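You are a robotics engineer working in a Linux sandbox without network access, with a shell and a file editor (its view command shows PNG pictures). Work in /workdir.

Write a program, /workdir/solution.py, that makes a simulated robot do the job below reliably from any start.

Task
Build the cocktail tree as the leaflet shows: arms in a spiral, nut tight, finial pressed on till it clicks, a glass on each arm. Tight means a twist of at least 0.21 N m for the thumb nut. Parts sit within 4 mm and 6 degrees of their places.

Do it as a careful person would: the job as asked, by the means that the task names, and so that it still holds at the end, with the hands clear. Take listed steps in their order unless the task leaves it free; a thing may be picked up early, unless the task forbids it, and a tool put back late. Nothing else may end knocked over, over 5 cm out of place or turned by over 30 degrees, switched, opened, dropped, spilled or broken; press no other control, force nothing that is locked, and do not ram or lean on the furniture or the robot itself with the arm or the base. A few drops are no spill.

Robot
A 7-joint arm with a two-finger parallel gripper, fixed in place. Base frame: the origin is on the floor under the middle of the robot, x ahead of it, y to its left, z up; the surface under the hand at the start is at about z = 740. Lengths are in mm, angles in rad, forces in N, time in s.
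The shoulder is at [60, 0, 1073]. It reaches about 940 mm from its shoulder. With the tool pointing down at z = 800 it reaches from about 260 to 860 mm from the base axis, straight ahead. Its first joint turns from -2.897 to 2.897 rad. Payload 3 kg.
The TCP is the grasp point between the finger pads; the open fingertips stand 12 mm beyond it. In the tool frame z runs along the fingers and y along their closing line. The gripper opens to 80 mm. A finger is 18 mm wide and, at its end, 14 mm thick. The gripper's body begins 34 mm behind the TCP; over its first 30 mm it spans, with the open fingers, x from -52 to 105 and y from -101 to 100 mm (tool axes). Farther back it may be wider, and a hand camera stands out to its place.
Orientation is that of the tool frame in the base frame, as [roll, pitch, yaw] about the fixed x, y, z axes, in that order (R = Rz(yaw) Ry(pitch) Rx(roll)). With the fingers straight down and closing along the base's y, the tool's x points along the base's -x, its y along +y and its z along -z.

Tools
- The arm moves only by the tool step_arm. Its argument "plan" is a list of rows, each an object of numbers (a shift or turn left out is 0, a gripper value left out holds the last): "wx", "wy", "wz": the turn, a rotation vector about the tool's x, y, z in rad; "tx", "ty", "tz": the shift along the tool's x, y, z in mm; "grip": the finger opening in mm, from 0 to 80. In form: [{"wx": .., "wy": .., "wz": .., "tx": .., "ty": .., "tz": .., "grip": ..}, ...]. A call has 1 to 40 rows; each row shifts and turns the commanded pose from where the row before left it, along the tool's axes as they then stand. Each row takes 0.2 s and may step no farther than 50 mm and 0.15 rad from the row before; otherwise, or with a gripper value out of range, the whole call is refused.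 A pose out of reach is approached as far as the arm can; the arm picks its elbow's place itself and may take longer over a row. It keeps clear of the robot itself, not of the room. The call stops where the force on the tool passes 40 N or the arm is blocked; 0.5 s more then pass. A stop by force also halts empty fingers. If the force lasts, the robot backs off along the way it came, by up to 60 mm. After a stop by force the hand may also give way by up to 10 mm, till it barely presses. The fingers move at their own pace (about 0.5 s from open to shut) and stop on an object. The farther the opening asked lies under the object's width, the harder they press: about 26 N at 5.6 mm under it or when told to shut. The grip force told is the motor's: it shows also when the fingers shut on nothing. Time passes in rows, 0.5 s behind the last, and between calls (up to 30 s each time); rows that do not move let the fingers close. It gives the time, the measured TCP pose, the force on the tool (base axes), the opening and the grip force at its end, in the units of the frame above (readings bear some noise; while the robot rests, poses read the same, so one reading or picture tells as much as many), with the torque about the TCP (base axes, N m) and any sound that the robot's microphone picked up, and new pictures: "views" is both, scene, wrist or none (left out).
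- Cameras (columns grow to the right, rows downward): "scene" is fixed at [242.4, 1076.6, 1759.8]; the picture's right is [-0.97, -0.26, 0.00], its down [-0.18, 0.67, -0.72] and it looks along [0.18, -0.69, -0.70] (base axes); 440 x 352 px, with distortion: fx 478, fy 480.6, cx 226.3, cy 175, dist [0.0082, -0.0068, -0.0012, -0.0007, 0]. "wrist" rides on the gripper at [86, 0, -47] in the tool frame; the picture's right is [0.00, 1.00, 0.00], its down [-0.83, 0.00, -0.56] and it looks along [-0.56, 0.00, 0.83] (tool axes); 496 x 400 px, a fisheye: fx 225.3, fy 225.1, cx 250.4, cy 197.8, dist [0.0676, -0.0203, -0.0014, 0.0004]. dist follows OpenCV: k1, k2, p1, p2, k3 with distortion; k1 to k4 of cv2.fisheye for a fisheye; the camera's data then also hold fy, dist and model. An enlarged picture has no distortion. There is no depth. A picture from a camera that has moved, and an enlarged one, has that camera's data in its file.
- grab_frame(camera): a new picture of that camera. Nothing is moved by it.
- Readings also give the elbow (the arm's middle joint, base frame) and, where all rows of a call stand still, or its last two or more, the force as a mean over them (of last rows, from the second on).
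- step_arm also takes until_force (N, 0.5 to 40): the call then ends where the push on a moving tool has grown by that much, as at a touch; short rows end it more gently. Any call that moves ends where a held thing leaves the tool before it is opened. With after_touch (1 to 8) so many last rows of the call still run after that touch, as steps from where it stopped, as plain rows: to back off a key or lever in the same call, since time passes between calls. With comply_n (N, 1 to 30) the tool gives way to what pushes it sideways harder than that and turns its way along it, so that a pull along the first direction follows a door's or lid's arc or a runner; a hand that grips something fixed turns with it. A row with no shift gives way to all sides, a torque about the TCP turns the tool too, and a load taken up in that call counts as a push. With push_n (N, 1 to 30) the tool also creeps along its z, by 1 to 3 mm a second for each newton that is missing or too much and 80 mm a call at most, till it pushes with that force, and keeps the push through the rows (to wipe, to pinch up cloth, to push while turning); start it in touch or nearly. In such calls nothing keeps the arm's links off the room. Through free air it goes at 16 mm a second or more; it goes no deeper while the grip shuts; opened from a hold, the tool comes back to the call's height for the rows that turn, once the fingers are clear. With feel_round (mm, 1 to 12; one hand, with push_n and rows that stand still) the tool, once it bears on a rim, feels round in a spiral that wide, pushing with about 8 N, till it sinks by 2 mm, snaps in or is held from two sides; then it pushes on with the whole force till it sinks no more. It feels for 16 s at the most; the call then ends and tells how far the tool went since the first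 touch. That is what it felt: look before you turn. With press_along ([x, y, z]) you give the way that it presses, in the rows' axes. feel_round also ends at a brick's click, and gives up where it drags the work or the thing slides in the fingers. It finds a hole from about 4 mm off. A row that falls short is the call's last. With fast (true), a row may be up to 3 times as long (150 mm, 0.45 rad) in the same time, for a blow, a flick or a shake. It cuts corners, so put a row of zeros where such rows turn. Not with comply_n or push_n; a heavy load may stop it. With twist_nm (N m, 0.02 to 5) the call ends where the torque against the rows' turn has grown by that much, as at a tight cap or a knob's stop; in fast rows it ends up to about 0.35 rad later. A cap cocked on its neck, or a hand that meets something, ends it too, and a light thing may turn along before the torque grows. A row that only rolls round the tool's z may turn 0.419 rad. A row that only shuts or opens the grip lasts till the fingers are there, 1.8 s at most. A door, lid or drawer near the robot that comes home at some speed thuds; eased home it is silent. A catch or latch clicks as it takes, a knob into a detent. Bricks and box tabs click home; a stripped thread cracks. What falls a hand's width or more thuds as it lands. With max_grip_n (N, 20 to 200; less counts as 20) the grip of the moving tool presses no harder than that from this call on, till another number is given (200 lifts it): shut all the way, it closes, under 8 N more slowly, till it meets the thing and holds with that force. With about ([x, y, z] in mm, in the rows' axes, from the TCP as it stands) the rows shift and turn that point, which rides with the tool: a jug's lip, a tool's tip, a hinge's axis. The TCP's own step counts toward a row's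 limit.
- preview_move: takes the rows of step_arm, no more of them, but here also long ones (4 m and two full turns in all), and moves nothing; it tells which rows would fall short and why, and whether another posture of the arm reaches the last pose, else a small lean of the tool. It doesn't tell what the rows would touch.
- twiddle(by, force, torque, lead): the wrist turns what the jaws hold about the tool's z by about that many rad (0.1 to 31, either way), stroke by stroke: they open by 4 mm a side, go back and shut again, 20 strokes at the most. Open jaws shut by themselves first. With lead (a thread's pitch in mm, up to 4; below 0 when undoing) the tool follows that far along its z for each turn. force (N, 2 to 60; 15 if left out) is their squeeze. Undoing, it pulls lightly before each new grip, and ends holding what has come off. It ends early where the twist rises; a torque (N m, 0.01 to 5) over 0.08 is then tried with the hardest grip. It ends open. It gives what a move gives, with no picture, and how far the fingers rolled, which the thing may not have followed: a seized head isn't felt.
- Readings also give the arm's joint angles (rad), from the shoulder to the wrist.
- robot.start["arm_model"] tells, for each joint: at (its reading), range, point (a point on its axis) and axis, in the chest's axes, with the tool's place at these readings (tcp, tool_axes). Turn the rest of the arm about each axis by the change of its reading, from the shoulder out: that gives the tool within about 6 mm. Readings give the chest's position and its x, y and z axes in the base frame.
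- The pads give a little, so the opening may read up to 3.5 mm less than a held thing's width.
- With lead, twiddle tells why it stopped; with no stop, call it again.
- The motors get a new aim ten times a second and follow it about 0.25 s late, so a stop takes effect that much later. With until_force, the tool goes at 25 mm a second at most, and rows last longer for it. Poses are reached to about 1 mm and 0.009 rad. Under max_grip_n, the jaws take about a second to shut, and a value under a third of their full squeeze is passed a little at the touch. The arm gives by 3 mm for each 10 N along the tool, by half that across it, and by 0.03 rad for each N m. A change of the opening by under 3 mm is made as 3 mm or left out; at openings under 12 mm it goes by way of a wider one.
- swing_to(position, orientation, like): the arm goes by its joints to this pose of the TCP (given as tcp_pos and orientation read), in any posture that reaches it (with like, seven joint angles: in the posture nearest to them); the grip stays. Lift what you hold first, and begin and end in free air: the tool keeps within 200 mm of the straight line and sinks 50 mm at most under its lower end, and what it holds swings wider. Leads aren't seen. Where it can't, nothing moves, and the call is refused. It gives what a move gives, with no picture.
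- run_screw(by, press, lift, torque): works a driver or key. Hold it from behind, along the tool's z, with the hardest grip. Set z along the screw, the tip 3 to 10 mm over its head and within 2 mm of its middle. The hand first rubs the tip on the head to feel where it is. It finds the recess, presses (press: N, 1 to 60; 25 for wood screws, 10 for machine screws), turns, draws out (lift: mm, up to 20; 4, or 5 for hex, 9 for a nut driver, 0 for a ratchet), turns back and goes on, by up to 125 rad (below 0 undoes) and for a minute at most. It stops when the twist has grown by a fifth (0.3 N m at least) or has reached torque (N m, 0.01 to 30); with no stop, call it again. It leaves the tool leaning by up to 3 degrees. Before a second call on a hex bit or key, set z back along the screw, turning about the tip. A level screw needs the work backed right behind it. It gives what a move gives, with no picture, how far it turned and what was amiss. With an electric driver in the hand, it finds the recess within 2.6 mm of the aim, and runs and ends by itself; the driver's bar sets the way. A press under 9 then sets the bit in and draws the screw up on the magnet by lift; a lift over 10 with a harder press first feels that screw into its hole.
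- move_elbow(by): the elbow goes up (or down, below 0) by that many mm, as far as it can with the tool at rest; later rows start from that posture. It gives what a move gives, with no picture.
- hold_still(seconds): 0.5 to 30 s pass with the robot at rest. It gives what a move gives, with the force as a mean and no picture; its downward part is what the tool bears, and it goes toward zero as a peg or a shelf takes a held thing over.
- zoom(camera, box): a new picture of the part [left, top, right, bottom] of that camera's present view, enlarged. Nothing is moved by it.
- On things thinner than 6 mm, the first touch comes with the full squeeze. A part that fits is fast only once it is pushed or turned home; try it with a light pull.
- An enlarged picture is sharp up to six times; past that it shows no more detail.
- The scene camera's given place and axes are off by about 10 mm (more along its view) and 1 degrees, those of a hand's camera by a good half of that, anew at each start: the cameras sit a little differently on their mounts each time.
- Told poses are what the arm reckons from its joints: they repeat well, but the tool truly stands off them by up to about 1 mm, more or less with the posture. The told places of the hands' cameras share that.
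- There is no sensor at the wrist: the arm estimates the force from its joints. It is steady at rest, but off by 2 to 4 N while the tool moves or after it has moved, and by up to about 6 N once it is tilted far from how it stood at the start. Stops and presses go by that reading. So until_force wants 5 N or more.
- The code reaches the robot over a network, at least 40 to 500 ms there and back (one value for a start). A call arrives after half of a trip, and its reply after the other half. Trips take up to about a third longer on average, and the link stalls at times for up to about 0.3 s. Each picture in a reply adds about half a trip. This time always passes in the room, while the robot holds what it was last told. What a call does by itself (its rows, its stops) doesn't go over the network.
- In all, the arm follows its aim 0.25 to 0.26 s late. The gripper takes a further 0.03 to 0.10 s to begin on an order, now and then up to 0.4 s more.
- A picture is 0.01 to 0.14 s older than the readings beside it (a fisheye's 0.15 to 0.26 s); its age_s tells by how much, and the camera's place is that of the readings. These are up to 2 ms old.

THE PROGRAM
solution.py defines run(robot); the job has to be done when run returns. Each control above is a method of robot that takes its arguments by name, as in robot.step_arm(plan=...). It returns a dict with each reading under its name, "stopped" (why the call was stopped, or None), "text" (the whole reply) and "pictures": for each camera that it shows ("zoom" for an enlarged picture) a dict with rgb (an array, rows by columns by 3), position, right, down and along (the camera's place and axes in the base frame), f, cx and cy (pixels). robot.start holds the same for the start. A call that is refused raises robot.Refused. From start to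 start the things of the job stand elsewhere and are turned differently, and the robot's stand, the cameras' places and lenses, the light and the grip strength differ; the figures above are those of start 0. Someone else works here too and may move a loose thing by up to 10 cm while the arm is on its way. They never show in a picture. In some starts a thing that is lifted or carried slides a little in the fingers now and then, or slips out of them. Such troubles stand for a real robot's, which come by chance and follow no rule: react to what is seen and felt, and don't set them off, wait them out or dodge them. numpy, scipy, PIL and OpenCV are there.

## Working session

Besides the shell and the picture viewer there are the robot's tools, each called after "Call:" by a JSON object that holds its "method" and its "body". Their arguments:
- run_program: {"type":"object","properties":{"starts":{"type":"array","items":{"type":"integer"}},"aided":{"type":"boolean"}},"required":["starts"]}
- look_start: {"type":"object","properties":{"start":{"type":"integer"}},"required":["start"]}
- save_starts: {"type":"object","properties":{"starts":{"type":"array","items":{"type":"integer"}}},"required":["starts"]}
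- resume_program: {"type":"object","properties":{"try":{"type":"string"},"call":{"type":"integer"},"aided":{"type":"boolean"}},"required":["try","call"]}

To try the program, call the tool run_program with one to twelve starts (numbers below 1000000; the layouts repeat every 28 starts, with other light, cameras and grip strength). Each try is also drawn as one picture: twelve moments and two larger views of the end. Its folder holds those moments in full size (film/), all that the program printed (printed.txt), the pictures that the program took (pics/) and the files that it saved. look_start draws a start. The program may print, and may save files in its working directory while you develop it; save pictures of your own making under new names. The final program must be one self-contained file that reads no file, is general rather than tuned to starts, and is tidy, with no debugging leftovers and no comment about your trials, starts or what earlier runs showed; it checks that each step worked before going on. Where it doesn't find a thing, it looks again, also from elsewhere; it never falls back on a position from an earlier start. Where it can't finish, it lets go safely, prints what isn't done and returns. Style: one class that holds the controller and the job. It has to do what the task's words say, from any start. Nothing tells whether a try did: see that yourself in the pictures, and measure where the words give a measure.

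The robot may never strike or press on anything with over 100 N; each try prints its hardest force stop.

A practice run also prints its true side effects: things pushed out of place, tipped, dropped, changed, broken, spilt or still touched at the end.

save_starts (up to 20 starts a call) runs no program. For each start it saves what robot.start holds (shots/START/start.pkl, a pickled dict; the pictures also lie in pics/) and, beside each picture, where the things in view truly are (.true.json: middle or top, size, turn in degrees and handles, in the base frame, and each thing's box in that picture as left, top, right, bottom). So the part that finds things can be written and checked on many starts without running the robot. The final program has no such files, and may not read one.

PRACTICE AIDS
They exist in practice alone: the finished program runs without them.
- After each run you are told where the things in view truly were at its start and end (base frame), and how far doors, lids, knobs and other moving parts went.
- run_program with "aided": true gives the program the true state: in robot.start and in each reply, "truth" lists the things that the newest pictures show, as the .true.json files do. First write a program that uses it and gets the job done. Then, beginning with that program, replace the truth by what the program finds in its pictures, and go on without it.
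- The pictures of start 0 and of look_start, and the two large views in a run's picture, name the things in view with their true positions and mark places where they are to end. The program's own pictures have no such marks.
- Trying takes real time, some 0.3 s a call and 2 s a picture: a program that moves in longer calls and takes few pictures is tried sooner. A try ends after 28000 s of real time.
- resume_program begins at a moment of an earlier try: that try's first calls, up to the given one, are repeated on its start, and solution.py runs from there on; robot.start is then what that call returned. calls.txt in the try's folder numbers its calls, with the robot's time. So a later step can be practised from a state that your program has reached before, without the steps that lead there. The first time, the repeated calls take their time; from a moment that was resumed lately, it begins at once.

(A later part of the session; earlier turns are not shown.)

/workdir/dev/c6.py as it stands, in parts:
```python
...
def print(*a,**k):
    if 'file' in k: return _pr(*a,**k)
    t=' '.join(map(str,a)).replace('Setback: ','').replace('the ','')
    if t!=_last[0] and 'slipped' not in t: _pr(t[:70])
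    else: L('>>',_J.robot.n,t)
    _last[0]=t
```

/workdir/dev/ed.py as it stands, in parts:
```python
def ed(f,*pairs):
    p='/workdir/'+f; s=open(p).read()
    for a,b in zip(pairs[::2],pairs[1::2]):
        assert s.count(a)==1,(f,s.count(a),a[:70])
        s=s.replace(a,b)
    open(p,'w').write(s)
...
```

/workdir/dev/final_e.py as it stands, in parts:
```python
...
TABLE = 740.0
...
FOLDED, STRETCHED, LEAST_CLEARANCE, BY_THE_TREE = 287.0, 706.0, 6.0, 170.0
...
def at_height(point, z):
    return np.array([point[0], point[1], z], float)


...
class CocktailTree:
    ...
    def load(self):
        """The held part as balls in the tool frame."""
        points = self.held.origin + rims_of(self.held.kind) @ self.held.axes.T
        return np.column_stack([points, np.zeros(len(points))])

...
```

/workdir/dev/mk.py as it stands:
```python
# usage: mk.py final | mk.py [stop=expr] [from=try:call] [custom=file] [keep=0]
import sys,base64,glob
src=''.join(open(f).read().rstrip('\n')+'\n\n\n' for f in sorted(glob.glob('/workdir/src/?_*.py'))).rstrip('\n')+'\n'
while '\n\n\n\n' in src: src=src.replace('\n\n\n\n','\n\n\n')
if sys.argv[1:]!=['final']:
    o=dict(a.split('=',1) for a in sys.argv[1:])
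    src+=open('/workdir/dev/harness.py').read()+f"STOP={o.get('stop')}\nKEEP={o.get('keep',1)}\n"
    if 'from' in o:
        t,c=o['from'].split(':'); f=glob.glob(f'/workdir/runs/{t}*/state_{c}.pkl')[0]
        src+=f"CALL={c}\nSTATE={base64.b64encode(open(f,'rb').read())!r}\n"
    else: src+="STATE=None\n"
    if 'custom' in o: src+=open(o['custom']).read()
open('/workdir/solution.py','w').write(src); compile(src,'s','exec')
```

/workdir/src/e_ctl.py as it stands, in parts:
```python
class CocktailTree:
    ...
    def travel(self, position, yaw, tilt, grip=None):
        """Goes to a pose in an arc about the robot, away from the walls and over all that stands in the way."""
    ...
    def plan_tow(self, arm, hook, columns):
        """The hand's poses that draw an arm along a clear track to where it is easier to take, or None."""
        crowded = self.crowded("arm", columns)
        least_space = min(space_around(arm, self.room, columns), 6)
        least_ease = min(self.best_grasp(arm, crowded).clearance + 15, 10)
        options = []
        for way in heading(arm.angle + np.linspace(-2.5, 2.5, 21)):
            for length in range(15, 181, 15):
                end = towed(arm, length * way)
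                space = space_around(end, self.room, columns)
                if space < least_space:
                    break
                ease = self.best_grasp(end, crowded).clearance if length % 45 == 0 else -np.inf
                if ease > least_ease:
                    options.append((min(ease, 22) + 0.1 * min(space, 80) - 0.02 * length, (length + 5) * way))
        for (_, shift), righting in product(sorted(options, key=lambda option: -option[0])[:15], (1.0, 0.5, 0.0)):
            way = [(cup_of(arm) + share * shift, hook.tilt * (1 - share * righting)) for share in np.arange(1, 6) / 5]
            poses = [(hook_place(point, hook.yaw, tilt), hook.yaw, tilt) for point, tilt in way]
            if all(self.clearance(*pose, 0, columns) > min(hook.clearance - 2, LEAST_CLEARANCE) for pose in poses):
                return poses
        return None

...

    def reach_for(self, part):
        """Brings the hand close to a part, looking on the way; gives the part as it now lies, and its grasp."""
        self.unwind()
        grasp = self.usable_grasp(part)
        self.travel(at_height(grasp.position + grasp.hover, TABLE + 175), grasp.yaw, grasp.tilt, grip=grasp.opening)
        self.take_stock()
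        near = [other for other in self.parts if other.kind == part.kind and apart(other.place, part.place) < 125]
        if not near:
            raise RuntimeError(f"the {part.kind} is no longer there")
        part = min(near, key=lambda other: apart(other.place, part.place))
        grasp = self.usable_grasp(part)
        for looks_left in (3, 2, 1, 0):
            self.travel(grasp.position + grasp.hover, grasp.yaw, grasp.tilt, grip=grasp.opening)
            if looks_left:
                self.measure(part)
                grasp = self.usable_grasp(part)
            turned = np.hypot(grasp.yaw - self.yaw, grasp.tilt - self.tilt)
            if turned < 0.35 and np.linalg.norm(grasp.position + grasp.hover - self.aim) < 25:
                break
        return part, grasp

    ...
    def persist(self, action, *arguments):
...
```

Call:
{"method": "run_program", "body": {"starts": [2853]}}

```text
start 2853: the program ran to its end; ended at 115 s after 52 calls; force stops 0; side effects: none; picture: runs/056_start2853/film.png
truly, at the start (base frame, mm): tree arm middle [100.0, 696.0, 746.0], turned 87.0 degrees; banded shooter glass middle [638.0, 31.0, 768.0], turned -96.0 degrees; tree spacer middle [602.0, -122.0, 747.0], turned 131.0 degrees; tree arm middle [273.0, 343.0, 746.0], turned -61.0 degrees; banded shooter glass middle [510.0, 4.0, 768.0], turned -3.0 degrees; tree spacer middle [642.0, 171.0, 747.0], turned 36.0 degrees; tree arm middle [199.0, 511.0, 746.0], turned -142.0 degrees; banded shooter glass middle [735.0, -76.0, 768.0], turned -22.0 degrees; tree spacer middle [319.0, 208.0, 747.0], turned -63.0 degrees; tree arm middle [280.0, 772.0, 746.0], turned -85.0 degrees; banded shooter glass middle [476.0, 124.0, 768.0],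 turned -79.0 degrees; tree spacer middle [539.0, 173.0, 747.0], turned 77.0 degrees; tree arm middle [406.0, 706.0, 746.0], turned 21.0 degrees; banded shooter glass middle [387.0, 156.0, 768.0], turned 126.0 degrees; tree spacer middle [492.0, -88.0, 747.0], turned 110.0 degrees; tree arm middle [388.0, 566.0, 746.0], turned 63.0 degrees
truly, at the end (base frame, mm): tree arm middle [100.0, 696.0, 746.0], turned 87.0 degrees; tree spacer middle [602.0, -122.0, 747.0], turned 131.0 degrees; tree arm middle [402.0, 298.0, 774.0], turned -120.0 degrees; banded shooter glass middle [510.0, 4.0, 768.0], turned -3.0 degrees; tree spacer middle [642.0, 171.0, 747.0], turned 36.0 degrees; tree arm middle [199.0, 511.0, 746.0], turned -142.0 degrees; tree spacer middle [319.0, 208.0, 747.0], turned -63.0 degrees; tree arm middle [280.0, 772.0, 746.0], turned -85.0 degrees; banded shooter glass middle [476.0, 124.0, 768.0], turned -79.0 degrees; tree spacer middle [539.0, 173.0, 747.0], turned 77.0 degrees; tree arm middle [406.0, 706.0, 746.0], turned 21.0 degrees; banded shooter glass middle [387.0, 156.0, 768.0], turned 126.0 degrees; tree spacer middle [492.0, -88.0, 747.0], turned 110.0 degrees; tree arm middle [388.0, 566.0, 746.0], turned 63.0 degrees; thumb nut middle [368.0, 80.0, 747.0], turned -175.0 degrees; peach finial middle [311.0, 116.0, 754.0], turned 72.0 degrees
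```

```bash
cd /workdir && grep -v '^   fit' runs/056_start2853/log.txt | cut -c1-260 | sed -n 1,50p; ls runs/055_start2853/pics | head -30; cat dev/mkcold2.py | cut -c1-250
```

```text
== 0 find_foot () 36:39
1 t1 find_foot<_p p[156.3, 411.4, 1092.6] F[0.0, 0.0, 0.0] Mz0.0 g80.1 e3 q[0.  0.  1.3]  
== 1 calibrate () 36:40
2 t4 travel<bring_camera<calibrate p[412.2, 342.3, 1009.5] F[0.6, -0.5, -0.7] Mz0.0 g80.1 e-5 q[-0.2 -0.   1.7]  
4 t8 travel<bring_camera<calibrate p[470.7, 385.8, 999.9] F[-1.5, -0.8, -1.0] Mz-0.06 g80.1 e4 q[-0.1  0.  -0. ]  
6 t10 travel<bring_camera<calibrate p[384.6, 305.5, 1060.4] F[1.3, -0.6, -0.4] Mz-0.03 g80.1 e-19 q[-0.2 -0.1  0.1]  
8 t14 travel<bring_camera<calibrate p[424.1, 329.4, 1009.7] F[-0.6, -0.5, 0.2] Mz-0.05 g80.1 e-10 q[-0.3 -0.  -1.7]  
10 t17 travel<bring_camera<calibrate p[342.5, 319.4, 999.4] F[-1.1, -0.2, 0.9] Mz0.02 g80.1 e-34 q[-0.4 -0.1 -2.4]  
== 11 read_hexagon () 36:52
12 t20 travel<bring_camera<read_hexagon p[347.3, 328.1, 1010.3] F[-1.6, 0.0, -0.5] Mz-0.09 g80.1 e-31 q[-0.3 -0.3 -2.2]  
== 13 survey () 36:55
14 t23 travel<look_out<survey p[298.7, 403.0, 1049.9] F[0.1, 0.0, -1.3] Mz-0.02 g80.1 e5 q[ 0.  -0.3 -1. ]  
16 t30 travel<look_out<survey p[477.1, 213.6, 1050.5] F[-0.6, 0.1, -0.6] Mz-0.11 g80.1 e-19 q[-0.3  0.3  1.1]  
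18 t38 travel<look_out<survey p[256.6, 649.6, 1049.5] F[-1.5, -1.3, -0.8] Mz0.08 g80.1 e-2 q[ 0.2 -0.3 -0.7]  
20 t45 travel<look_out<survey p[677.5, 24.8, 1054.0] F[-0.6, 1.3, -1.5] Mz-0.06 g80.1 e28 q[-0.5  0.4  0.8]  
mount [  2.43  -0.95 -11.11  -0.16   0.54  -0.34] foot [426.12 342.12 740.  ] first -119.87653975777361 room [-240.54 -596.15] [459.63 599.25] 29.801624298095707 [(array([1., 0., 0.]), np.float64(459.6326743410687)), (array([-0., -1., -0.]), np.float64(596.146
ar(239,540)0.84 ar(248,389)0.85 ar(365,521)0.81 ar(358,685)0.76 ar(97,649)0.80 ar(274,826)0.83 gl(474,125)0.88 gl(709,97)0.71 gl(386,157)0.77 gl(733,-75)0.80 gl(635,33)0.62 sp(317,208)1.00 sp(536,172)1.00 fi(307,114)0.88 gl(509,5)0.64 sp(600,-120)1.00 sp(639,1
== 21 make_room () 37:16
22 t60 travel<reach_for<make_room p[286.4, 159.9, 915.4] F[-1.8, 0.6, -2.4] Mz0.21 g59.8 e32 q[ 0.3 -0.2  2.1]  
24 t64 travel<reach_for<make_room p[290.2, 156.3, 822.0] F[-0.4, -0.1, -1.1] Mz0.05 g59.8 e115 q[ 1.4 -0.1  2.1]  
26 t68 travel<reach_for<make_room p[309.8, 114.4, 820.9] F[-1.3, -0.4, -0.5] Mz0.1 g59.8 e134 q[1.5 0.8 1.9]  
27 t69 raise_elbow<travel<reach_for p[309.6, 114.2, 820.9] F[-1.0, -0.5, -0.5] Mz-0.01 g59.8 e114 q[1.4 0.7 2. ]  ['out of reach, approached as far as the arm can: row 1']
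== 28 do_step ('arm', 0) 37:48
29 t78 travel<unwind<reach_for p[442.3, 174.2, 1050.4] F[-1.3, -0.5, 0.4] Mz-0.12 g59.8 e97 q[0.7 0.3 1.2]  
30 t80 unwind<reach_for<take p[442.1, 174.5, 1050.4] F[-0.5, 0.1, 0.0] Mz0.06 g59.8 e15 q[0.1 0.1 1.5]  
31 t86 travel<reach_for<take p[274.8, 339.2, 914.6] F[-0.9, -0.2, -0.4] Mz-0.03 g30.1 e-6 q[-0.1  0.3 -1.3]  
33 t89 travel<reach_for<take p[274.4, 338.6, 819.0] F[-0.2, -1.2, -0.7] Mz-0.08 g30.1 e10 q[-0.   0.7 -1.7]  
35 t90 close_in<grab<take p[275.4, 338.1, 799.6] F[-0.4, -0.8, 0.2] Mz-0.03 g30.1 e16 q[-0.   0.8 -1.8]  
36 t92 close_in<grab<take p[275.2, 338.4, 758.5] F[-0.2, 0.4, 0.3] Mz-0.06 g30.1 e10 q[ 0.1  1.1 -2. ]  
37 t93 close_in<grab<take p[275.4, 338.4, 755.6] F[-0.2, -0.5, 0.0] Mz-0.04 g30.1 e9 q[ 0.1  1.1 -2. ]  
38 t94 set_grip<pinch<grab p[275.4, 338.3, 755.7] F[-0.3, -0.5, 0.0] Mz-0.03 g7.3 e9 q[ 0.1  1.1 -2. ]  
39 t98 travel<bring_camera<over_stud p[472.8, 414.9, 982.6] F[-0.4, 0.1, -2.2] Mz-0.09 g7.3 e7 q[-0.2  0.1 -0.3]  
41 t100 over_stud<fit_arm<_p p[398.1, 293.7, 982.9] F[0.1, 0.2, -1.4] Mz0.02 g7.3 e-21 q[-0.3 -0.  -0.3]  
43 t102 settle<align<over_stud p[398.5, 294.1, 957.4] F[0.0, 0.2, 1.4] Mz0.0 g7.3 e-17 q[-0.3  0.  -0.4]  
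44 t104 lower_to<sink<threaded p[398.6, 294.0, 928.5] F[-1.0, -1.3, -0.1] Mz-0.06 g7.3 e-10 q[-0.3  0.1 -0.4]  
46 t105 settle<align<fit_arm p[398.8, 294.1, 927.4] F[-0.6, -1.2, -0.2] Mz0.02 g7.3 e-10 q[-0.3  0.1 -0.4]  
47 t106 lower_to<sink<threaded p[399.0, 294.1, 914.2] F[0.1, -0.7, 0.8] Mz-0.01 g7.3 e-6 q[-0.3  0.1 -0.4]  
49 t113 lower_to<sink<fit_arm p[398.8, 293.5, 785.5] F[1.4, 3.8, -1.6] Mz-0.05 g7.3 e18 q[ 0.   0.7 -0.9]  
50 t114 set_grip<release<let_go p[399.0, 293.6, 784.3] F[-0.3, 1.2, 0.7] Mz-0.05 g30.4 e17 q[ 0.   0.7 -0.9]  
51 t115 rise<let_go<fit_arm p[397.7, 293.6, 844.7] F[0.7, -1.4, -1.4] Mz-0.09 g30.4 e19 q[-0.2  0.5 -0.7]  
== 52 do_step ('spacer', 0) 38:28
000_scene.json
000_scene.png
000_wrist.json
000_wrist.png
003_zoom.json
003_zoom.png
006_zoom.json
006_zoom.png
008_zoom.json
008_zoom.png
011_zoom.json
011_zoom.png
013_zoom.json
013_zoom.png
016_zoom.json
016_zoom.png
018_wrist.json
018_wrist.png
021_wrist.json
021_wrist.png
024_wrist.json
024_wrist.png
027_wrist.json
027_wrist.png
030_wrist.json
030_wrist.png
037_wrist.json
037_wrist.png
040_wrist.json
040_wrist.png
# mkcold2.py run:call:done:first[:steps] ... -> dev/c5.py (state rebuilt from a clean run's pictures)
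exec(open('/workdir/dev/cold.py').read())
import base64
out=[]
for a in sys.argv[1:]:
    run,call,done,first,*k=a.split(':'); call,done=int(call),int(done)
    j,P,W=cold(run,done,float(first))
    W=[w for w in W if w[0]<=call]
    for n,f in W[:4]+W[-4:]: upd(j,mkview(loadpic(f),80,j.mount),None)
    j.parts=[p for p in j.parts if j.needed(p.kind)]
    j.lens['rgb']=j.lens['rgb'].astype(np.uint8)
    last=loadpic(P[max(n for n in P if n<=call)])
    out.append((vars(j),call,int(k[0]) if k else 1,mkview(last).tcp))
    print(a,j.foot,' '.join(f'{p.kind[:2]}({p.place[0]:.0f},{p.place[1]:.0f})' for p in j.parts))
open('/workdir/dev/c5.py','w').write(f'''COLD={base64.b64encode(pickle.dumps(out))!r}
def run(robot):
    global _J
    S=pickle.loads(base64.b64decode(COLD)); r=robot.start
    st,call,k,_=min(S,key=lambda s:np.linalg.norm(s[3]-r['tcp_pos']))
    j=_J=CocktailTree.__new__(CocktailTree); vars(j).update(st); j.robot=Spy(robot,call); j.reply=r
    q=r['joint angles']; j.yaw=q[0]+q[2]-q[6]; j.adopt_pose(); L('joints',q,'elbow',r['elbow'])
    try:
        for _ in range(k): j.persist(j.do_step,*STEPS[len(j.built)]); print('DONE',j.built[-1])
    except RuntimeError as e: print('FAILED',e)
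    j.persist(j.recover); j.persist(j.withdraw)
''')
```

```bash
cd /workdir && cat > solution.py <<'EOF'
def run(robot):
    print(robot.start["text"])
EOF
sed -n 1,189p src/a_geom.py
```

```text
"""Builds the cocktail tree with the hand camera as the only eye.

Lengths are in mm and angles in rad, in the base frame. A hand pose is a TCP
position, a yaw (the way the hand camera faces) and a tilt (above 0 the
fingers lean that way, below 0 they lean towards the camera).
"""
from itertools import product
from types import SimpleNamespace as Record

import cv2
import numpy as np
from scipy import ndimage
from scipy.optimize import least_squares
from scipy.spatial.transform import Rotation

PI = np.pi
UP = np.array([0.0, 0.0, 1.0])
LEVEL = np.eye(3)
ALL_ROUND = np.arange(24) * PI / 12
LENGTHWISE = ALL_ROUND[np.abs(np.sin(ALL_ROUND)) < 0.6]
SHOULDER = np.array([60.0, 0.0, 1073.0])
UPPER_ARM, FOREARM, FOREARM_KINK, WRIST_BACK, WRIST_ASIDE = 326.6, 392.8, 0.212, 210.0, 88.0
TABLE = 740.0
LEAFLET_TOP, LEAFLET_LEAN = 275.0, 0.42
CAMERA_PLACE = np.array([85.8, 0.0, -47.05])
CAMERA_AXES = np.array([[0, 1, 0], [-0.82705, 0, -0.56213], [-0.56213, 0, 0.82705]]).T

# The kit. Heights on the tree are given above the table.
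FOOT_RADIUS, FOOT_EDGE, COLLAR_TOP = 65.0, 12.0, 30.0
POLE_FLATS, HEX_TOP, STUD_FOOT, STUD_TOP, STUD_RADIUS = 12.0, 166.5, 171.0, 200.0, 4.0
ARM_HEIGHT, ARM_SPAN, BAR_HALF = 12.0, 90.0, 3.8
HUB_RADIUS, HUB_FLATS, CUP_RADIUS, CUP_BORE, CUP_FLOOR = 13.2, 12.5, 22.95, 20.9, 2.5
SPACER_HEIGHT, SPACER_RADIUS, SPACER_BORE = 14.0, 11.9, 7.5
NUT_HEIGHT, NUT_RADIUS, NUT_BORE, BOSS_HEIGHT, BOSS_RADIUS = 14.0, 15.2, 4.3, 4.0, 11.1
BALL_RADIUS, NECK_RADIUS, NECK_BORE, NECK_TOP, NECK_END = 15.9, 9.5, 4.3, 13.5, 22.3
GLASS_HEIGHT, GLASS_RADIUS, GLASS_BORE, GLASS_BASE = 56.0, 23.5, 20.5, 17.5
GLASS_BAND = ((22.85, 47.0), (23.5, 53.2))
TIERS, THREAD_PITCH, NUT_TIGHT, NUT_TORQUE, FINIAL_HOME = 6, 1.25, 0.21, 0.33, 213.9
BULK = {"arm": (CUP_RADIUS, ARM_HEIGHT), "spacer": (SPACER_RADIUS, SPACER_HEIGHT), "nut": (NUT_RADIUS, NUT_HEIGHT),
        "finial": (24.0, 40.0), "glass": (GLASS_RADIUS, GLASS_HEIGHT)}
# Parts that lie, by kind and by the quarter turns that would right them: the angle from upright, the point of
# their axis by which they are taken, that point's height above the table, and the hand's yaws and tilts for it.
LYING = {("finial", 0): Record(tip=1.27, along=0.0, height=BALL_RADIUS),
         ("finial", 2): Record(tip=2.55, along=0.0, height=BALL_RADIUS, yaws=[PI], tilts=(-0.9, -0.8)),
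         ("glass", 1): Record(tip=1.46, along=44.0, height=22.3, yaws=[PI], tilts=(-0.9,)),
         ("spacer", 1): Record(tip=PI / 2, along=7.0, height=SPACER_RADIUS, yaws=[PI], tilts=(-0.7, -0.55)),
         ("nut", 1): Record(tip=PI / 2, along=9.0, height=14.7, yaws=[PI], tilts=(-0.9, -0.75)),
         ("nut", 2): Record(tip=PI, along=9.0, height=5.0, yaws=ALL_ROUND[::2], tilts=(-0.9,))}
STEPS = ([(kind, tier) for tier in range(TIERS) for kind in ("arm", "spacer")][:-1]
         + [("nut", TIERS - 1), ("finial", TIERS - 1)] + [("glass", tier) for tier in range(TIERS)])

# How parts are held: the jaws' opening, the part's width, the TCP's height above the table,
# the yaws from the part's own direction and the tilts at which it is taken for the tree,
# and the range of tilts at which the hand can set it on the tree.
GRIPS = {
    "arm": Record(opening=30, width=7.5, height=15.0, yaws=[PI], tilts=(0.175, 0.26), leans=(0.08, 0.55)),
    "spacer": Record(opening=45, width=23.0, height=13.5, yaws=ALL_ROUND,
                     tilts=(0.0, 0.15, -0.15, 0.3, -0.3, -0.45), leans=(-0.6, 0.55)),
    "nut": Record(opening=50, width=29.0, height=17.0, yaws=ALL_ROUND[::2],
                  tilts=(0.0, 0.15, -0.15, 0.3, -0.3), leans=(-0.4, 0.4)),
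    "finial": Record(opening=54, width=31.0, height=BALL_RADIUS, yaws=[PI],
                     tilts=(-0.6, -0.45, -0.75), leans=(0.2, 1.0)),
    "glass": Record(opening=68, width=45.5, height=46.0, yaws=ALL_ROUND, tilts=(0.38, 0.5, 0.22), leans=(0.0, 0.75))}
SPARE_TILTS = (0.0, 0.15, -0.15, 0.3, -0.3, 0.38, -0.5, -0.65, -0.8, -0.9)
ARM_GRIP, HUB_GRIP, HUB_TRAIL, EMPTY_GAP, ATTEMPTS = 56.0, 26.0, 110.0, 3.5, 14
FOLDED, STRETCHED, LEAST_CLEARANCE, BY_THE_TREE = 287.0, 706.0, 6.0, 170.0

# Seeing: the least score of a spotted part, a kind's lead where two are spotted in one place, the least share
# of a found outline, and the places (along, across, facing) about the foot from which the table is looked over.
LEAST_SCORE, WOOD_WARMTH = 0.35, 0.29
PRECEDENCE = {"arm": 0.8, "glass": 0.35, "finial": 0.2, "nut": 0.0, "spacer": 0.0}
LEAST_SHARE = {"arm": 0.55, "spacer": 0.5, "nut": 0.66, "finial": 0.68, "glass": 0.56}
LOOKOUTS = ((-40, 130, 1.57), (-40, -130, -1.57), (60, 400, 1.57), (60, -400, -1.57), (230, 330, 0.6),
            (200, -330, -0.6), (-150, 330, 0.0), (-150, -330, 0.0), (-130, 0, 0.0), (100, 0, 3.0))


# ---------------------------------------------------------------- geometry

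def heading(angle):
    """The level unit vector at an angle, or an array of them."""
    return np.stack([np.cos(angle), np.sin(angle), np.zeros_like(angle, float)], axis=-1)


def bearing(vector):
    return np.arctan2(vector[1], vector[0])


def unit(vector):
    return vector / np.linalg.norm(vector)


def wrap(angle, period=2 * PI):
    return (angle + period / 2) % period - period / 2


def at_height(point, z):
    return np.array([point[0], point[1], z], float)


def round_robot(radius, azimuth, z):
    """The point at a level distance and a bearing from the shoulder, and at a height."""
    return at_height(SHOULDER + radius * heading(azimuth), z)


def apart(a, b):
    """The level distance between points."""
    return np.linalg.norm(np.asarray(a)[..., :2] - np.asarray(b)[..., :2], axis=-1)


def turn(rotvec):
    return Rotation.from_rotvec(rotvec).as_matrix()


def workable(yaw, position):
    """The same yaw, within the turn that the wrist can make at a position."""
    middle = bearing(position - SHOULDER) + PI / 4
    return middle + wrap(yaw - middle)


def hand_axes(yaw, tilt):
    return turn(yaw * UP) @ turn([0, -tilt, 0]) @ np.diag([-1.0, 1.0, -1.0])


def read_axes(reply):
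    return Rotation.from_euler("xyz", reply["orientation"]).as_matrix()


# ------------------------------------------------------------------ camera

def picture_axes(picture):
    return Rotation.from_matrix(np.column_stack([picture[k] for k in ("right", "down", "along")])).as_matrix()


def fisheye_radius(angle, k):
    square = angle * angle
    return angle * (1 + square * (k[0] + square * (k[1] + square * (k[2] + square * k[3]))))


def project(view, points):
    """The pixels at which base-frame points show."""
    local = (points - view.eye) @ view.axes
    if view.dist is None:
        scale = 1 / np.maximum(local[..., 2], 1e-3)
    else:
        off = np.maximum(np.hypot(local[..., 0], local[..., 1]), 1e-9)
        scale = fisheye_radius(np.minimum(np.arctan2(off, local[..., 2]), 1.5), view.dist) / off
    return local[..., :2] * scale[..., None] * view.focus + view.centre


def sample(image, pixels):
    """Image values at an array of pixels; NaN outside of the picture."""
    flat = pixels.reshape(-1, 2).astype(np.float32)
    count = len(flat)
    flat = np.concatenate([flat, np.zeros((-count % 1024, 2), np.float32)]).reshape(-1, 1024, 2)
    values = cv2.remap(image, flat, None, cv2.INTER_LINEAR, borderMode=cv2.BORDER_CONSTANT, borderValue=[np.nan] * 4)
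    return values.reshape(-1, *image.shape[2:])[:count].reshape(pixels.shape[:-1] + image.shape[2:])


def behind_hand(view, points, slack=3.0):
    """Which points the fingers or the hand's body hide from the camera."""
    eye = (view.eye - view.tcp) @ view.tool
    ray = (points - view.eye) @ view.tool
    ray = np.where(np.abs(ray) < 1e-6, 1e-6, ray)
    half = view.gap / 2
    boxes = [([-22, -101, -100], [22, 101, -34])]
    for side in (-1, 1):
        for inner, outer, back, tip in ((0, 14, -8, 12), (10, 27, -34, -8)):
            across = sorted((side * (half + inner), side * (half + outer)))
            boxes.append(([-9, across[0], back], [9, across[1], tip]))
    hidden = np.zeros(points.shape[:-1], bool)
    for low, high in boxes:
        a, b = (np.array(low) - slack - eye) / ray, (np.array(high) + slack - eye) / ray
        enter, leave = np.minimum(a, b).max(-1), np.maximum(a, b).min(-1)
        hidden |= (enter < leave) & (enter > 0) & (enter < 1)
    return hidden


def tints(rgb):
    """Redness and blueness against green, and brightness, all logarithmic."""
    level = np.log(rgb + 6.0)
    return np.stack([level[..., 0] - level[..., 1], level[..., 2] - level[..., 1], level[..., 1]], axis=-1)


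def table_tint(rgb):
    tint = tints(cv2.blur(rgb.astype(np.float32), (5, 5))).reshape(-1, 3)
    greenness = -np.maximum(tint[:, 0], tint[:, 1])
    return np.median(tint[greenness > 0.6 * np.percentile(greenness, 97)], axis=0)
```

Call:
{"method": "resume_program", "body": {"try": "055_start2853", "call": 24}}

```text
start 2853: the program ran to its end; ended at 68 s after 0 calls; force stops 0; side effects: none; picture: runs/057_start2853/film.png
truly, at the start (base frame, mm): tree arm middle [100.0, 696.0, 746.0], turned 87.0 degrees; banded shooter glass middle [638.0, 31.0, 768.0], turned -96.0 degrees; tree spacer middle [602.0, -122.0, 747.0], turned 131.0 degrees; tree arm middle [273.0, 343.0, 746.0], turned -61.0 degrees; banded shooter glass middle [510.0, 4.0, 768.0], turned -3.0 degrees; tree spacer middle [642.0, 171.0, 747.0], turned 36.0 degrees; tree arm middle [199.0, 511.0, 746.0], turned -142.0 degrees; banded shooter glass middle [735.0, -76.0, 768.0], turned -22.0 degrees; tree spacer middle [319.0, 208.0, 747.0], turned -63.0 degrees; tree arm middle [280.0, 772.0, 746.0], turned -85.0 degrees; banded shooter glass middle [476.0, 124.0, 768.0], turned -79.0 degrees; tree spacer middle [539.0, 173.0, 747.0], turned 77.0 degrees; tree arm middle [406.0, 706.0, 746.0], turned 21.0 degrees; banded shooter glass middle [387.0, 156.0, 768.0], turned 126.0 degrees; tree spacer middle [492.0, -88.0, 747.0], turned 110.0 degrees; tree arm middle [388.0, 566.0, 746.0], turned 63.0 degrees
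truly, at the end (base frame, mm): tree arm middle [100.0, 696.0, 746.0], turned 87.0 degrees; banded shooter glass middle [638.0, 31.0, 768.0], turned -96.0 degrees; tree spacer middle [602.0, -122.0, 747.0], turned 131.0 degrees; tree arm middle [273.0, 343.0, 746.0], turned -61.0 degrees; banded shooter glass middle [510.0, 4.0, 768.0], turned -3.0 degrees; tree spacer middle [642.0, 171.0, 747.0], turned 36.0 degrees; tree arm middle [199.0, 511.0, 746.0], turned -142.0 degrees; banded shooter glass middle [735.0, -76.0, 768.0], turned -22.0 degrees; tree spacer middle [319.0, 208.0, 747.0], turned -63.0 degrees; tree arm middle [280.0, 772.0, 746.0], turned -85.0 degrees; tree spacer middle [539.0, 173.0, 747.0], turned 77.0 degrees; tree arm middle [406.0, 706.0, 746.0], turned 21.0 degrees; banded shooter glass middle [387.0, 156.0, 768.0], turned 126.0 degrees; tree spacer middle [492.0, -88.0, 747.0], turned 110.0 degrees; tree arm middle [388.0, 566.0, 746.0], turned 63.0 degrees; banded shooter glass middle [711.0, 97.0, 768.0], turned -178.0 degrees
time_s: 67.9
tcp_pos: [300.2, 171.0, 839.5]
orientation: [3.141, 0.257, 2.389]
ft_force: [-0.7, 1.1, -1.5]
moment: [-0.22, -0.16, 0.04]
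finger_gap: 53.9
grip_force: 0.1
joint angles: [0.265, -0.161, 0.344, 3.019, -0.744, 0.295, 2.075]
elbow: [78.0, 33.8, 1396.9]
out of reach, approached as far as the arm can: row 18 (row 18: the arm would meet the robot's body; short by 6.0 mm and 0.087 rad)
joints allow a turn about the tool's z of: [0.0, -5.76]
chest position: [0.1, 0.1, 1073.1]
chest axes: [[1.0, 0.0, 0.0], [0.0, 1.0, 0.0], [0.0, 0.0, 1.0]]
```

Call:
{"method": "resume_program", "body": {"try": "055_start2853", "call": 31}}

```text
start 2853: the program ran to its end; ended at 89 s after 0 calls; force stops 0; side effects: none; picture: runs/058_start2853/film.png
truly, at the start (base frame, mm): tree arm middle [100.0, 696.0, 746.0], turned 87.0 degrees; banded shooter glass middle [638.0, 31.0, 768.0], turned -96.0 degrees; tree spacer middle [602.0, -122.0, 747.0], turned 131.0 degrees; tree arm middle [273.0, 343.0, 746.0], turned -61.0 degrees; banded shooter glass middle [510.0, 4.0, 768.0], turned -3.0 degrees; tree spacer middle [642.0, 171.0, 747.0], turned 36.0 degrees; tree arm middle [199.0, 511.0, 746.0], turned -142.0 degrees; banded shooter glass middle [735.0, -76.0, 768.0], turned -22.0 degrees; tree spacer middle [319.0, 208.0, 747.0], turned -63.0 degrees; tree arm middle [280.0, 772.0, 746.0], turned -85.0 degrees; banded shooter glass middle [476.0, 124.0, 768.0], turned -79.0 degrees; tree spacer middle [539.0, 173.0, 747.0], turned 77.0 degrees; tree arm middle [406.0, 706.0, 746.0], turned 21.0 degrees; banded shooter glass middle [387.0, 156.0, 768.0], turned 126.0 degrees; tree spacer middle [492.0, -88.0, 747.0], turned 110.0 degrees; tree arm middle [388.0, 566.0, 746.0], turned 63.0 degrees
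truly, at the end (base frame, mm): tree arm middle [100.0, 696.0, 746.0], turned 87.0 degrees; banded shooter glass middle [638.0, 31.0, 768.0], turned -96.0 degrees; tree spacer middle [602.0, -122.0, 747.0], turned 131.0 degrees; tree arm middle [273.0, 343.0, 746.0], turned -61.0 degrees; banded shooter glass middle [510.0, 4.0, 768.0], turned -3.0 degrees; tree spacer middle [642.0, 171.0, 747.0], turned 36.0 degrees; tree arm middle [199.0, 511.0, 746.0], turned -142.0 degrees; banded shooter glass middle [735.0, -76.0, 768.0], turned -22.0 degrees; tree spacer middle [319.0, 208.0, 747.0], turned -63.0 degrees; tree arm middle [280.0, 772.0, 746.0], turned -85.0 degrees; banded shooter glass middle [476.0, 124.0, 768.0], turned -79.0 degrees; tree spacer middle [539.0, 173.0, 747.0], turned 77.0 degrees; tree arm middle [406.0, 706.0, 746.0], turned 21.0 degrees; banded shooter glass middle [387.0, 156.0, 768.0], turned 126.0 degrees; tree spacer middle [492.0, -88.0, 747.0], turned 110.0 degrees; tree arm middle [388.0, 566.0, 746.0], turned 63.0 degrees
time_s: 89.1
tcp_pos: [287.2, 160.0, 904.8]
orientation: [-3.133, 0.38, 2.094]
ft_force: [-0.3, 0.2, -0.8]
moment: [-0.14, -0.09, 0.11]
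finger_gap: 53.9
grip_force: 0.1
joint angles: [0.457, -0.487, 0.374, 3.03, -0.3, 0.7, 2.073]
elbow: [-25.0, -8.2, 1387.9]
out of reach, approached as far as the arm can: row 3 (row 3: joint 4, 7 at its end (1 is at the shoulder); short by 20.0 mm and 0.0 rad)
joints allow a turn about the tool's z of: [0.0, -6.283]
chest position: [0.1, 0.1, 1073.1]
chest axes: [[1.0, 0.0, 0.0], [0.0, 1.0, 0.0], [0.0, 0.0, 1.0]]
```

```bash
cd /workdir && cp dev/final_e.py solution.py && cat src/d_room.py && cat dev/cold.py | cut -c1-240 && cat dev/ed.py
```

```text
# --------------------------------------------------------------- clearance
# A body is a cloud of balls in the tool frame, as rows of x, y, z and radius.

def block(low, high, pitch=14.0):
    ticks = [np.linspace(a, b, int(np.ceil(abs(b - a) / pitch)) + 1) for a, b in zip(low, high)]
    points = np.stack(np.meshgrid(*ticks), axis=-1).reshape(-1, 3)
    points = points[np.any((points == low) | (points == high), axis=1)]
    return np.column_stack([points, np.zeros(len(points))])


HAND = np.vstack([block((-22, -101, -70), (22, 101, -34)), block((-32, -101, -105), (32, 101, -75), 18),
                  block((-52, -17, -85), (-28, 17, -48)), block((65, -18, -65), (105, 18, -34)),
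                  [[35, 0, -55, 10], [50, 0, -52, 10], [0, 0, -130, 46], [0, 0, -165, 46], [0, 0, -215, 50],
                   [0, 0, -250, 48], [-44, -44, -133, 30]]])
# Along the forearm from the wrist, to its left, and radius.
FOREARM_BALLS = np.array([[0, -15, 52], [0, 40, 52], [0, 88, 52], [60, 75, 42],
                          [120, 60, 42], [190, 10, 55], [270, 0, 60]])


def fingers(opening):
    half = opening / 2
    return np.array([[x, side * (half + out), z, 0] for x in (-9, 0, 9) for side in (-1, 1)
                     for out, z in ((0, 12), (14, 12), (16, -4), (27, -20))])


def forearm(position, axes, swivel):
    """Balls round the wrist and forearm with the elbow swung aside by an angle, and the wrist's span."""
    tool = axes[:, 2]
    flange = position - WRIST_BACK * tool
    elbow = SHOULDER + 300 * UP
    for _ in range(3):
        inward = unit(elbow - flange - tool * (tool @ (elbow - flange)))
        wrist = flange + WRIST_ASIDE * inward
        span = np.linalg.norm(wrist - SHOULDER)
        out, left = (wrist - SHOULDER) / span, heading(bearing(wrist - SHOULDER) + PI / 2)
        cosine = np.clip((span ** 2 + UPPER_ARM ** 2 - FOREARM ** 2) / (2 * span * UPPER_ARM), -1, 1)
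        raised = np.cos(swivel) * np.cross(out, left) + np.sin(swivel) * left
        elbow = SHOULDER + UPPER_ARM * (cosine * out + np.sqrt(1 - cosine ** 2) * raised)
    frame = np.array([unit(elbow - wrist), np.cross(tool, inward)])
    return np.column_stack([wrist + FOREARM_BALLS[:, :2] @ frame, FOREARM_BALLS[:, 2]]), span


def wrist_bend(position, axes):
    """The angle by which the hand hangs down from the line of the forearm."""
    flange = position - WRIST_BACK * axes[:, 2] - SHOULDER
    out = heading(bearing(flange))
    lean = np.arctan2(axes[:, 2] @ out, -axes[2, 2])
    wrist = flange - WRIST_ASIDE * (np.cos(lean) * out + np.sin(lean) * UP)
    span = np.linalg.norm(wrist)
    cosine = np.clip((span ** 2 + FOREARM ** 2 - UPPER_ARM ** 2) / (2 * span * FOREARM), -1, 1)
    return PI - lean - np.arccos(wrist[2] / span) - np.arccos(cosine) - FOREARM_KINK


def rims_of(kind):
    """Points round both ends of a part, in the frame of its outline."""
    radius, height = BULK[kind]
    ends = {"arm": [(HUB_RADIUS, 0), (CUP_RADIUS, 0, ARM_SPAN)],
            "glass": [(GLASS_BASE, 0), (GLASS_RADIUS, GLASS_HEIGHT)],
            "finial": [(BALL_RADIUS, 0), (NECK_RADIUS, -NECK_END)]}.get(kind, [(radius, 0), (radius, height)])
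    return np.vstack([ring(*end, count=12)[:, :3] for end in ends])


def placed(balls, position, axes):
    return np.column_stack([position + balls[:, :3] @ axes.T, balls[:, 3]])


def room_gaps(room, balls):
    """How far each ball is from the walls and the leaflet."""
    local = (balls[:, :3] - room.origin) @ room.axes
    gaps = np.full(len(balls), 1000.0)
    for normal, edge in room.walls:
        gaps = np.minimum(gaps, edge - local @ normal)
    if room.leaflet is not None:
        front, right, left = room.leaflet
        x, y, z = local.T
        before = (front - x) * np.cos(LEAFLET_LEAN) + z * np.sin(LEAFLET_LEAN)
        gaps = np.minimum(gaps, np.max([before, right - y, y - left, z - LEAFLET_TOP], axis=0))
    return gaps - balls[:, 3]


def column_gaps(columns, balls, beneath=False):
    """How far each ball is from the nearest of the columns; the space beneath them may count as free."""
    aside = apart(balls[:, None], columns) - columns[:, 2]
    above = balls[:, None, 2] - columns[:, 3]
    if beneath:
        above = np.maximum(above, columns[:, 4] - balls[:, None, 2])
    gaps = np.where((aside > 0) & (above > 0), np.hypot(aside, above), np.maximum(aside, above))
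    return gaps.min(1) - balls[:, 3]


def clear_lift(columns, balls, margin=22.0):
    """How far the balls must rise to pass over the columns, and over a glass anywhere."""
    near = apart(balls[:, None], columns) < columns[:, 2] + balls[:, None, 3] + margin
    tops = np.where(near, columns[:, 3], 0).max(1).clip(TABLE + GLASS_HEIGHT)
    return np.max(tops + margin + balls[:, 3] - balls[:, 2])


def fingertip_height(tilt):
    """The TCP's height above a surface that the fingertips just clear."""
    return 1.5 + 12 * np.cos(tilt) + 9 * abs(np.sin(tilt))


def grip_place(part, along, yaw, tilt):
    """Where the TCP goes to take a part from the table, at a distance along it from its place."""
    lying = LYING.get((part.kind, part.tipped))
    height = max(lying.height + 3 if part.tipped else GRIPS[part.kind].height, fingertip_height(tilt))
    above = max(0.0, height - (lying.height if part.tipped else BULK[part.kind][1] - 5)) * (part.kind != "arm")
    back = 50.0 if vague(part) and tilt > -0.4 else np.clip(above * np.tan(tilt), -4, 4)
    return part.place + along * heading(part.angle) - back * heading(yaw) + height * UP


def cup_of(arm):
    return arm.place + ARM_SPAN * heading(arm.angle)


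def hook_place(cup, yaw, tilt):
    """Where the TCP goes for the shut fingertips to stand in an arm's cup."""
    return cup - 12 * np.sin(tilt) * heading(yaw) + (3.5 + fingertip_height(tilt)) * UP


def towed(arm, shift):
    """An arm as it lies once its cup has been drawn along a straight line, with the hub trailing."""
    way = bearing(shift)
    angle = way + 2 * np.arctan(np.tan(wrap(arm.angle - way) / 2) * np.exp(-np.linalg.norm(shift) / HUB_TRAIL))
    return new_part("arm", cup_of(arm) + shift - ARM_SPAN * heading(angle), angle, exact=True)


def space_around(part, room, columns):
    """How far a part on the table is from the columns, the walls and the table's edges."""
    balls = columns_of(part)[:, [0, 1, 4, 2]]
    local = ((balls[:, :3] - room.origin) @ room.axes)[:, :2]
    edges = np.minimum(local - room.low, room.high - local).min(1) - balls[:, 3]
    return min(column_gaps(columns, balls, True).min(), room_gaps(room, balls).min(), edges.min())


def vague(part):
    """Whether it is not yet known which way a part lies; the hand then stops short of it, for a look."""
    return (part.kind, part.tipped) in LYING and not part.exact


def holds_of(part, spare):
    """The ways to take a part, each with the distance along it, the opening (0 hooks its cup), yaws and tilts."""
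    grip = GRIPS[part.kind]
    if not spare and not vague(part):
        angles = LYING[part.kind, part.tipped] if part.tipped else grip
        return [(ARM_GRIP * (part.kind == "arm"), grip.opening, angles.yaws, angles.tilts)]
    if part.kind == "arm":
        return [(ARM_SPAN, 0, ALL_ROUND, SPARE_TILTS), (HUB_GRIP, grip.opening, [0, PI], SPARE_TILTS),
                (0.0, 48, LENGTHWISE, SPARE_TILTS)]
    if part.kind == "glass" and part.tipped and part.exact:
        return [(16.0, 80, ALL_ROUND, SPARE_TILTS), (16.0, 60, LENGTHWISE, SPARE_TILTS)]
    return [(0.0, grip.opening + 6 * (spare and part.kind == "finial"), ALL_ROUND, SPARE_TILTS)]
# rebuilds a controller state from the pictures of a clean run
exec(open('/workdir/dev/rp.py').read())
exec(open('/workdir/src/d_room.py').read()); exec(open('/workdir/src/e_ctl.py').read())
def cold(run,done,first,gap=80,last=12):
    P=pics(run); j=CocktailTree.__new__(CocktailTree)
    lens=loadpic(f'/workdir/runs/{run}/pics/000_wrist'); j.lens=lens; j.tint=table_tint(lens['rgb'])
    cache=f'/workdir/runs/{run}/cold.pkl'
    Z=[f for n,f in sorted(P.items()) if f.endswith('zoom')]; W=[(n,f) for n,f in sorted(P.items()) if f.endswith('wrist')]
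    if os.path.exists(cache): j.mount,j.foot,j.room=pickle.load(open(cache,'rb'))
    else:
        z0=min(n for n,f in P.items() if f.endswith('zoom'))
        foot=spot_foot(mkview(([lens]+[loadpic(f) for n,f in W if n<z0])[-1]),j.tint)
        j.mount,j.foot,ok=fit_mount([mkview(loadpic(f)) for f in Z[:5]],foot)
        z6=sorted(n for n,f in P.items() if f.endswith('zoom'))[6]
        j.room=chart_room([mkview(loadpic(f),80,j.mount) for n,f in W if z0<n<z6-3],j.tint,j.foot)
        pickle.dump((j.mount,j.foot,j.room),open(cache,'wb'))
    j.first_angle=np.radians(first); j.built=STEPS[:done]; j.parts=[]; j.doubted=[]; j.balked=[]; j.held=None
    j.at_tree=j.clicked=j.fell_short=False; j.yaw=bearing(j.foot-SHOULDER); j.tilt=0.
    return j,P,W
CASES={20:(18,150),21:(10,-165),23:(9,-165),25:(11,-120)}
def upd(j,view,lost): j.parts=spot_parts(view,j.tint,j.room,j.tree(j.built),j.parts,lost)
def terms(j,position,yaw,tilt,opening,columns):
    balls,reach=j.body_at(position,yaw,tilt,opening)
    return np.array([column_gaps(columns,balls).min(),room_gaps(j.room,balls).min()-6,reach,18+40*wrist_bend(position,hand_axes(yaw,tilt))])
def ed(f,*pairs):
    p='/workdir/'+f; s=open(p).read()
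    for a,b in zip(pairs[::2],pairs[1::2]):
        assert s.count(a)==1,(f,s.count(a),a[:70])
        s=s.replace(a,b)
    open(p,'w').write(s)
def between(f,a,b,new):
    p='/workdir/'+f; s=open(p).read(); assert s.count(a)==1,(s.count(a),a)
    i=s.index(a); j=s.index(b,i+1) if b else len(s)
    open(p,'w').write(s[:i]+new+s[j:])
```

```bash
cd /workdir && python3 - <<'EOF'
import pickle,glob
s=pickle.load(open(sorted(glob.glob('shots/*/start.pkl'))[0],'rb'))
am=s['arm_model']
print({k:v for k,v in am.items() if k!='joints'})
for j in am['joints']: print(j)
EOF
cat dev/psim.py | cut -c1-200 | head -40; ls dev
```

```text
{'at': [0.11362, -0.15464, -0.24155, 2.29371, -0.04346, 1.00095, -0.10018], 'range': [[-2.86234, 2.86234], [-1.72788, 1.72788], [-2.86234, 2.86234], [0.10472, 3.03687], [-2.86234, 2.86234], [-0.57596, 3.12414], [-3.64774, 2.07694]], 'point': [[60.0, 0.0, 0.0], [60.0, 0.0, 0.0], [11.6, -5.5, 312.2], [92.5, -16.2, 324.6], [457.7, -57.0, 186.0], [457.7, -57.0, 186.0], [545.0, -65.8, 78.8]], 'axis': [[0.0, 0.0, 1.0], [-0.1133, 0.9936, 0.0], [-0.1531, -0.0175, 0.9881], [0.1248, 0.9915, 0.0369], [0.8364, -0.0851, -0.5414], [0.1015, 0.9948, 0.0003], [-0.0023, 0.0005, -1.0]], 'slides': [False, False, False, False, False, False, False], 'tcp': [544.8, -65.8, -21.2], 'tool_axes': [[-1.0, 0.0014, 0.0023], [0.0014, 1.0, 0.0005], [-0.0023, 0.0005, -1.0]]}
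# planning-only simulation: psim.py SRC seeds
import sys,glob,pickle,copy,io,contextlib,time
for _f in sorted(glob.glob(f'/workdir/{sys.argv[1]}/?_*.py')): exec(open(_f).read())
np.set_printoptions(suppress=True,precision=1,linewidth=200)
def turn(r,_R=Rotation):
    r=np.asarray(r,float)
    return cv2.Rodrigues(r)[0] if r.ndim==1 else _R.from_rotvec(r).as_matrix()
def heading(a,_h=heading):
    return np.array([np.cos(a),np.sin(a),0.]) if np.ndim(a)==0 else _h(a)
def _cross(a,b,_c=np.cross):
    return np.array([a[1]*b[2]-a[2]*b[1],a[2]*b[0]-a[0]*b[2],a[0]*b[1]-a[1]*b[0]]) if np.ndim(a)==1==np.ndim(b) else _c(a,b)
np.cross=_cross
def column_gaps(c,b,beneath=False):
    aside=np.hypot(b[:,None,0]-c[:,0],b[:,None,1]-c[:,1])-c[:,2]; above=b[:,None,2]-c[:,3]
    if beneath: above=np.maximum(above,c[:,4]-b[:,None,2])
    m=np.maximum(aside,above); return np.where(np.minimum(aside,above)>0,np.sqrt(aside*aside+above*above),m).min(1)-b[:,3]
LAY=pickle.load(open('/workdir/dev/lay.pkl','rb'))
def balls(p): c=columns_of(p); return np.column_stack([c[:,:2],np.full(len(c),TABLE+6),c[:,2]])
def edge_gap(room,b):
    l=((b[:,:3]-room.origin)@room.axes)[:,:2]; return (np.minimum(l-room.low,room.high-l).min(1)-b[:,3]).min()
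class Sim(CocktailTree):
    def __init__(s,name,seed):
        l=copy.deepcopy(LAY[name]); s.rng=np.random.default_rng(seed*977+int(name[-4:])); s.seed=seed
        s.foot,s.room,s.first_angle,s.mount,s.parts=l['foot'],l['room'],l['first'],l['mount'],l['parts']
        s.doubted,s.balked,s.built,s.held=[],[],[],None; s.at_tree=s.clicked=s.fell_short=False
        s.robot=Record(Refused=KeyError); s.ev=[]; s.gaps=[]; s.g=80.
        s.aim,s.yaw,s.tilt=round_robot(450,bearing(s.foot-SHOULDER),1050),bearing(s.foot-SHOULDER),0.; s.axes=hand_axes(s.yaw,0)
        for p in s.parts: p.exact=p.kind!='finial'; p.true=p.angle
        s.moves={int(i):s.rng.random()<.5 for i in 2*s.rng.choice(6,4*bool(seed),replace=False)}
    @property
    def reply(s): return {'tcp_pos':s.aim,'orientation':Rotation.from_matrix(s.axes).as_euler('xyz'),'finger_gap':s.g}
    def scatter(s,p,far):
        col=s.obstacles(p); col=col[col[:,4]<TABLE+20]
        for _ in range(200):
            q=new_part(p.kind,p.place+s.rng.uniform(30,100+100*far)*heading(s.rng.uniform(0,7)),s.rng.uniform(0,7) if far else p.angle,exact=p.exact)
            b=balls(q)
            if column_gaps(col,b).min()>3 and edge_gap(s.room,b)>15 and room_gaps(s.room,b).min()>5 and apart(q.place,SHOULDER)<850:
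                p.place,p.angle=q.place,q.angle; s.ev.append(f'~{p.kind[:2]}'); return
    def follow(s,poses,step=45.,grip=None,**o):
        s.aim,s.yaw,s.tilt=np.array(poses[-1][0],float),poses[-1][1],poses[-1][2]; s.axes=hand_axes(s.yaw,s.tilt)
a1.py
a2.py
a3.py
a4.py
a5.py
a6.py
a7.py
a8.py
a9.py
base.py
c1.py
c2.py
c3.py
c4.py
c5.py
c6.py
c7.py
c8.py
c9.py
cal.pkl
cold.py
collect.py
e1.py
ed.py
exp.py
final_a.py
final_b.py
final_c.py
final_d.py
final_e.py
fk.py
harness.py
lay.pkl
lg.sh
lint.py
meas.py
mk.py
mkcold.py
mkcold2.py
mklay.py
mkres.py
mos.py
mt.py
off.py
psim.py
rp.py
rs.py
src_021
src_027
src_033
src_044
src_050
src_052
t17.py
t18.py
t19.py
t20.py
t21.py
t22.py
tl.pyTraceback (most recent call last):
  File "<stdin>", line 5, in <module>
KeyError: 'joints'
```

```bash
cd /workdir && cmp solution.py dev/final_e.py && echo "solution.py = final_e" && python3 dev/mk.py final && cmp solution.py dev/final_e.py && echo "src = final_e" && grep -n "balk" src/*.py
```

```text
solution.py = final_e
src = final_e
src/e_ctl.py:12:        self.parts, self.doubted, self.balked, self.built = [], [], [], []
src/e_ctl.py:373:            balks = sum(apart(other.position, position) < 15 and np.hypot(other.yaw - yaw, other.tilt - tilt) < 0.4
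src/e_ctl.py:374:                        for other in self.balked)
src/e_ctl.py:376:            merit -= 20 * abs(tilt - tilts[0]) + 1.5 * abs(yaw - self.yaw) + 30 * balks + 10 * rank
src/e_ctl.py:485:            self.doubted += [part] * any(apart(other.position, grasp.position) < 15 for other in self.balked)
src/e_ctl.py:486:            self.balked.append(grasp)
```

```bash
cd /workdir && cp -r src dev/src_055 && python3 - <<'EOF'
exec(open('dev/ed.py').read())
ed('src/e_ctl.py',
'''                        for other in self.balked)
            merit = min(clearance, 22) + 100 * min(clearance - LEAST_CLEARANCE, 0)
''','''                        for other in self.balked)
            clearance = min(clearance, 22 - 9 * balks)
            merit = clearance + 100 * min(clearance - LEAST_CLEARANCE, 0)
''',
'''    def reach_for(self, part):
''','''    def head_for(self, position, grasp):
        """Travels to a place with the hand set for a grasp; if it does not get there, that grasp loses favour."""
        try:
            self.travel(position, grasp.yaw, grasp.tilt, grip=grasp.opening)
        except RuntimeError:
            self.balked.append(grasp)
            raise

    def reach_for(self, part):
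''',
'''        self.travel(at_height(grasp.position + grasp.hover, TABLE + 175), grasp.yaw, grasp.tilt, grip=grasp.opening)
''','''        self.head_for(at_height(grasp.position + grasp.hover, TABLE + 175), grasp)
''',
'''            self.travel(grasp.position + grasp.hover, grasp.yaw, grasp.tilt, grip=grasp.opening)
            if looks_left:''','''            self.head_for(grasp.position + grasp.hover, grasp)
            if looks_left:''',
'options.append((min(ease, 22) + 0.1','options.append((ease + 0.1')
EOF
diff dev/src_055/e_ctl.py src/e_ctl.py
python3 dev/mkcold2.py 055_start2853:21:0:-120 && python3 - <<'EOF'
s=open('/workdir/dev/c5.py').read()
a=s.index("        for _ in range(k): j.persist"); b=s.index("    except RuntimeError as e: print('FAILED'")
s=s[:a]+"        j.persist(j.make_room); print('ROOM MADE'); j.persist(j.take,'finial'); print('TAKEN'); j.persist(j.put_down)\n"+s[b:]
open('/workdir/dev/c5.py','w').write(s)
EOF
python3 dev/mk.py keep=0 custom=dev/c5.py && echo built
```

```text
375c375,376
<             merit = min(clearance, 22) + 100 * min(clearance - LEAST_CLEARANCE, 0)
---
>             clearance = min(clearance, 22 - 9 * balks)
>             merit = clearance + 100 * min(clearance - LEAST_CLEARANCE, 0)
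406c407
<                     options.append((min(ease, 22) + 0.1 * min(space, 80) - 0.02 * length, (length + 5) * way))
---
>                     options.append((ease + 0.1 * min(space, 80) - 0.02 * length, (length + 5) * way))
458a460,467
>     def head_for(self, position, grasp):
>         """Travels to a place with the hand set for a grasp; if it does not get there, that grasp loses favour."""
>         try:
>             self.travel(position, grasp.yaw, grasp.tilt, grip=grasp.opening)
>         except RuntimeError:
>             self.balked.append(grasp)
>             raise
> 
463c472
<         self.travel(at_height(grasp.position + grasp.hover, TABLE + 175), grasp.yaw, grasp.tilt, grip=grasp.opening)
---
>         self.head_for(at_height(grasp.position + grasp.hover, TABLE + 175), grasp)
471c480
<             self.travel(grasp.position + grasp.hover, grasp.yaw, grasp.tilt, grip=grasp.opening)
---
>             self.head_for(grasp.position + grasp.hover, grasp)
builtTraceback (most recent call last):
  File "/workdir/dev/mkcold2.py", line 7, in <module>
    j,P,W=cold(run,done,float(first))
          ~~~~^^^^^^^^^^^^^^^^^^^^^^^
  File "<string>", line 14, in cold
IndexError: list index out of range
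```

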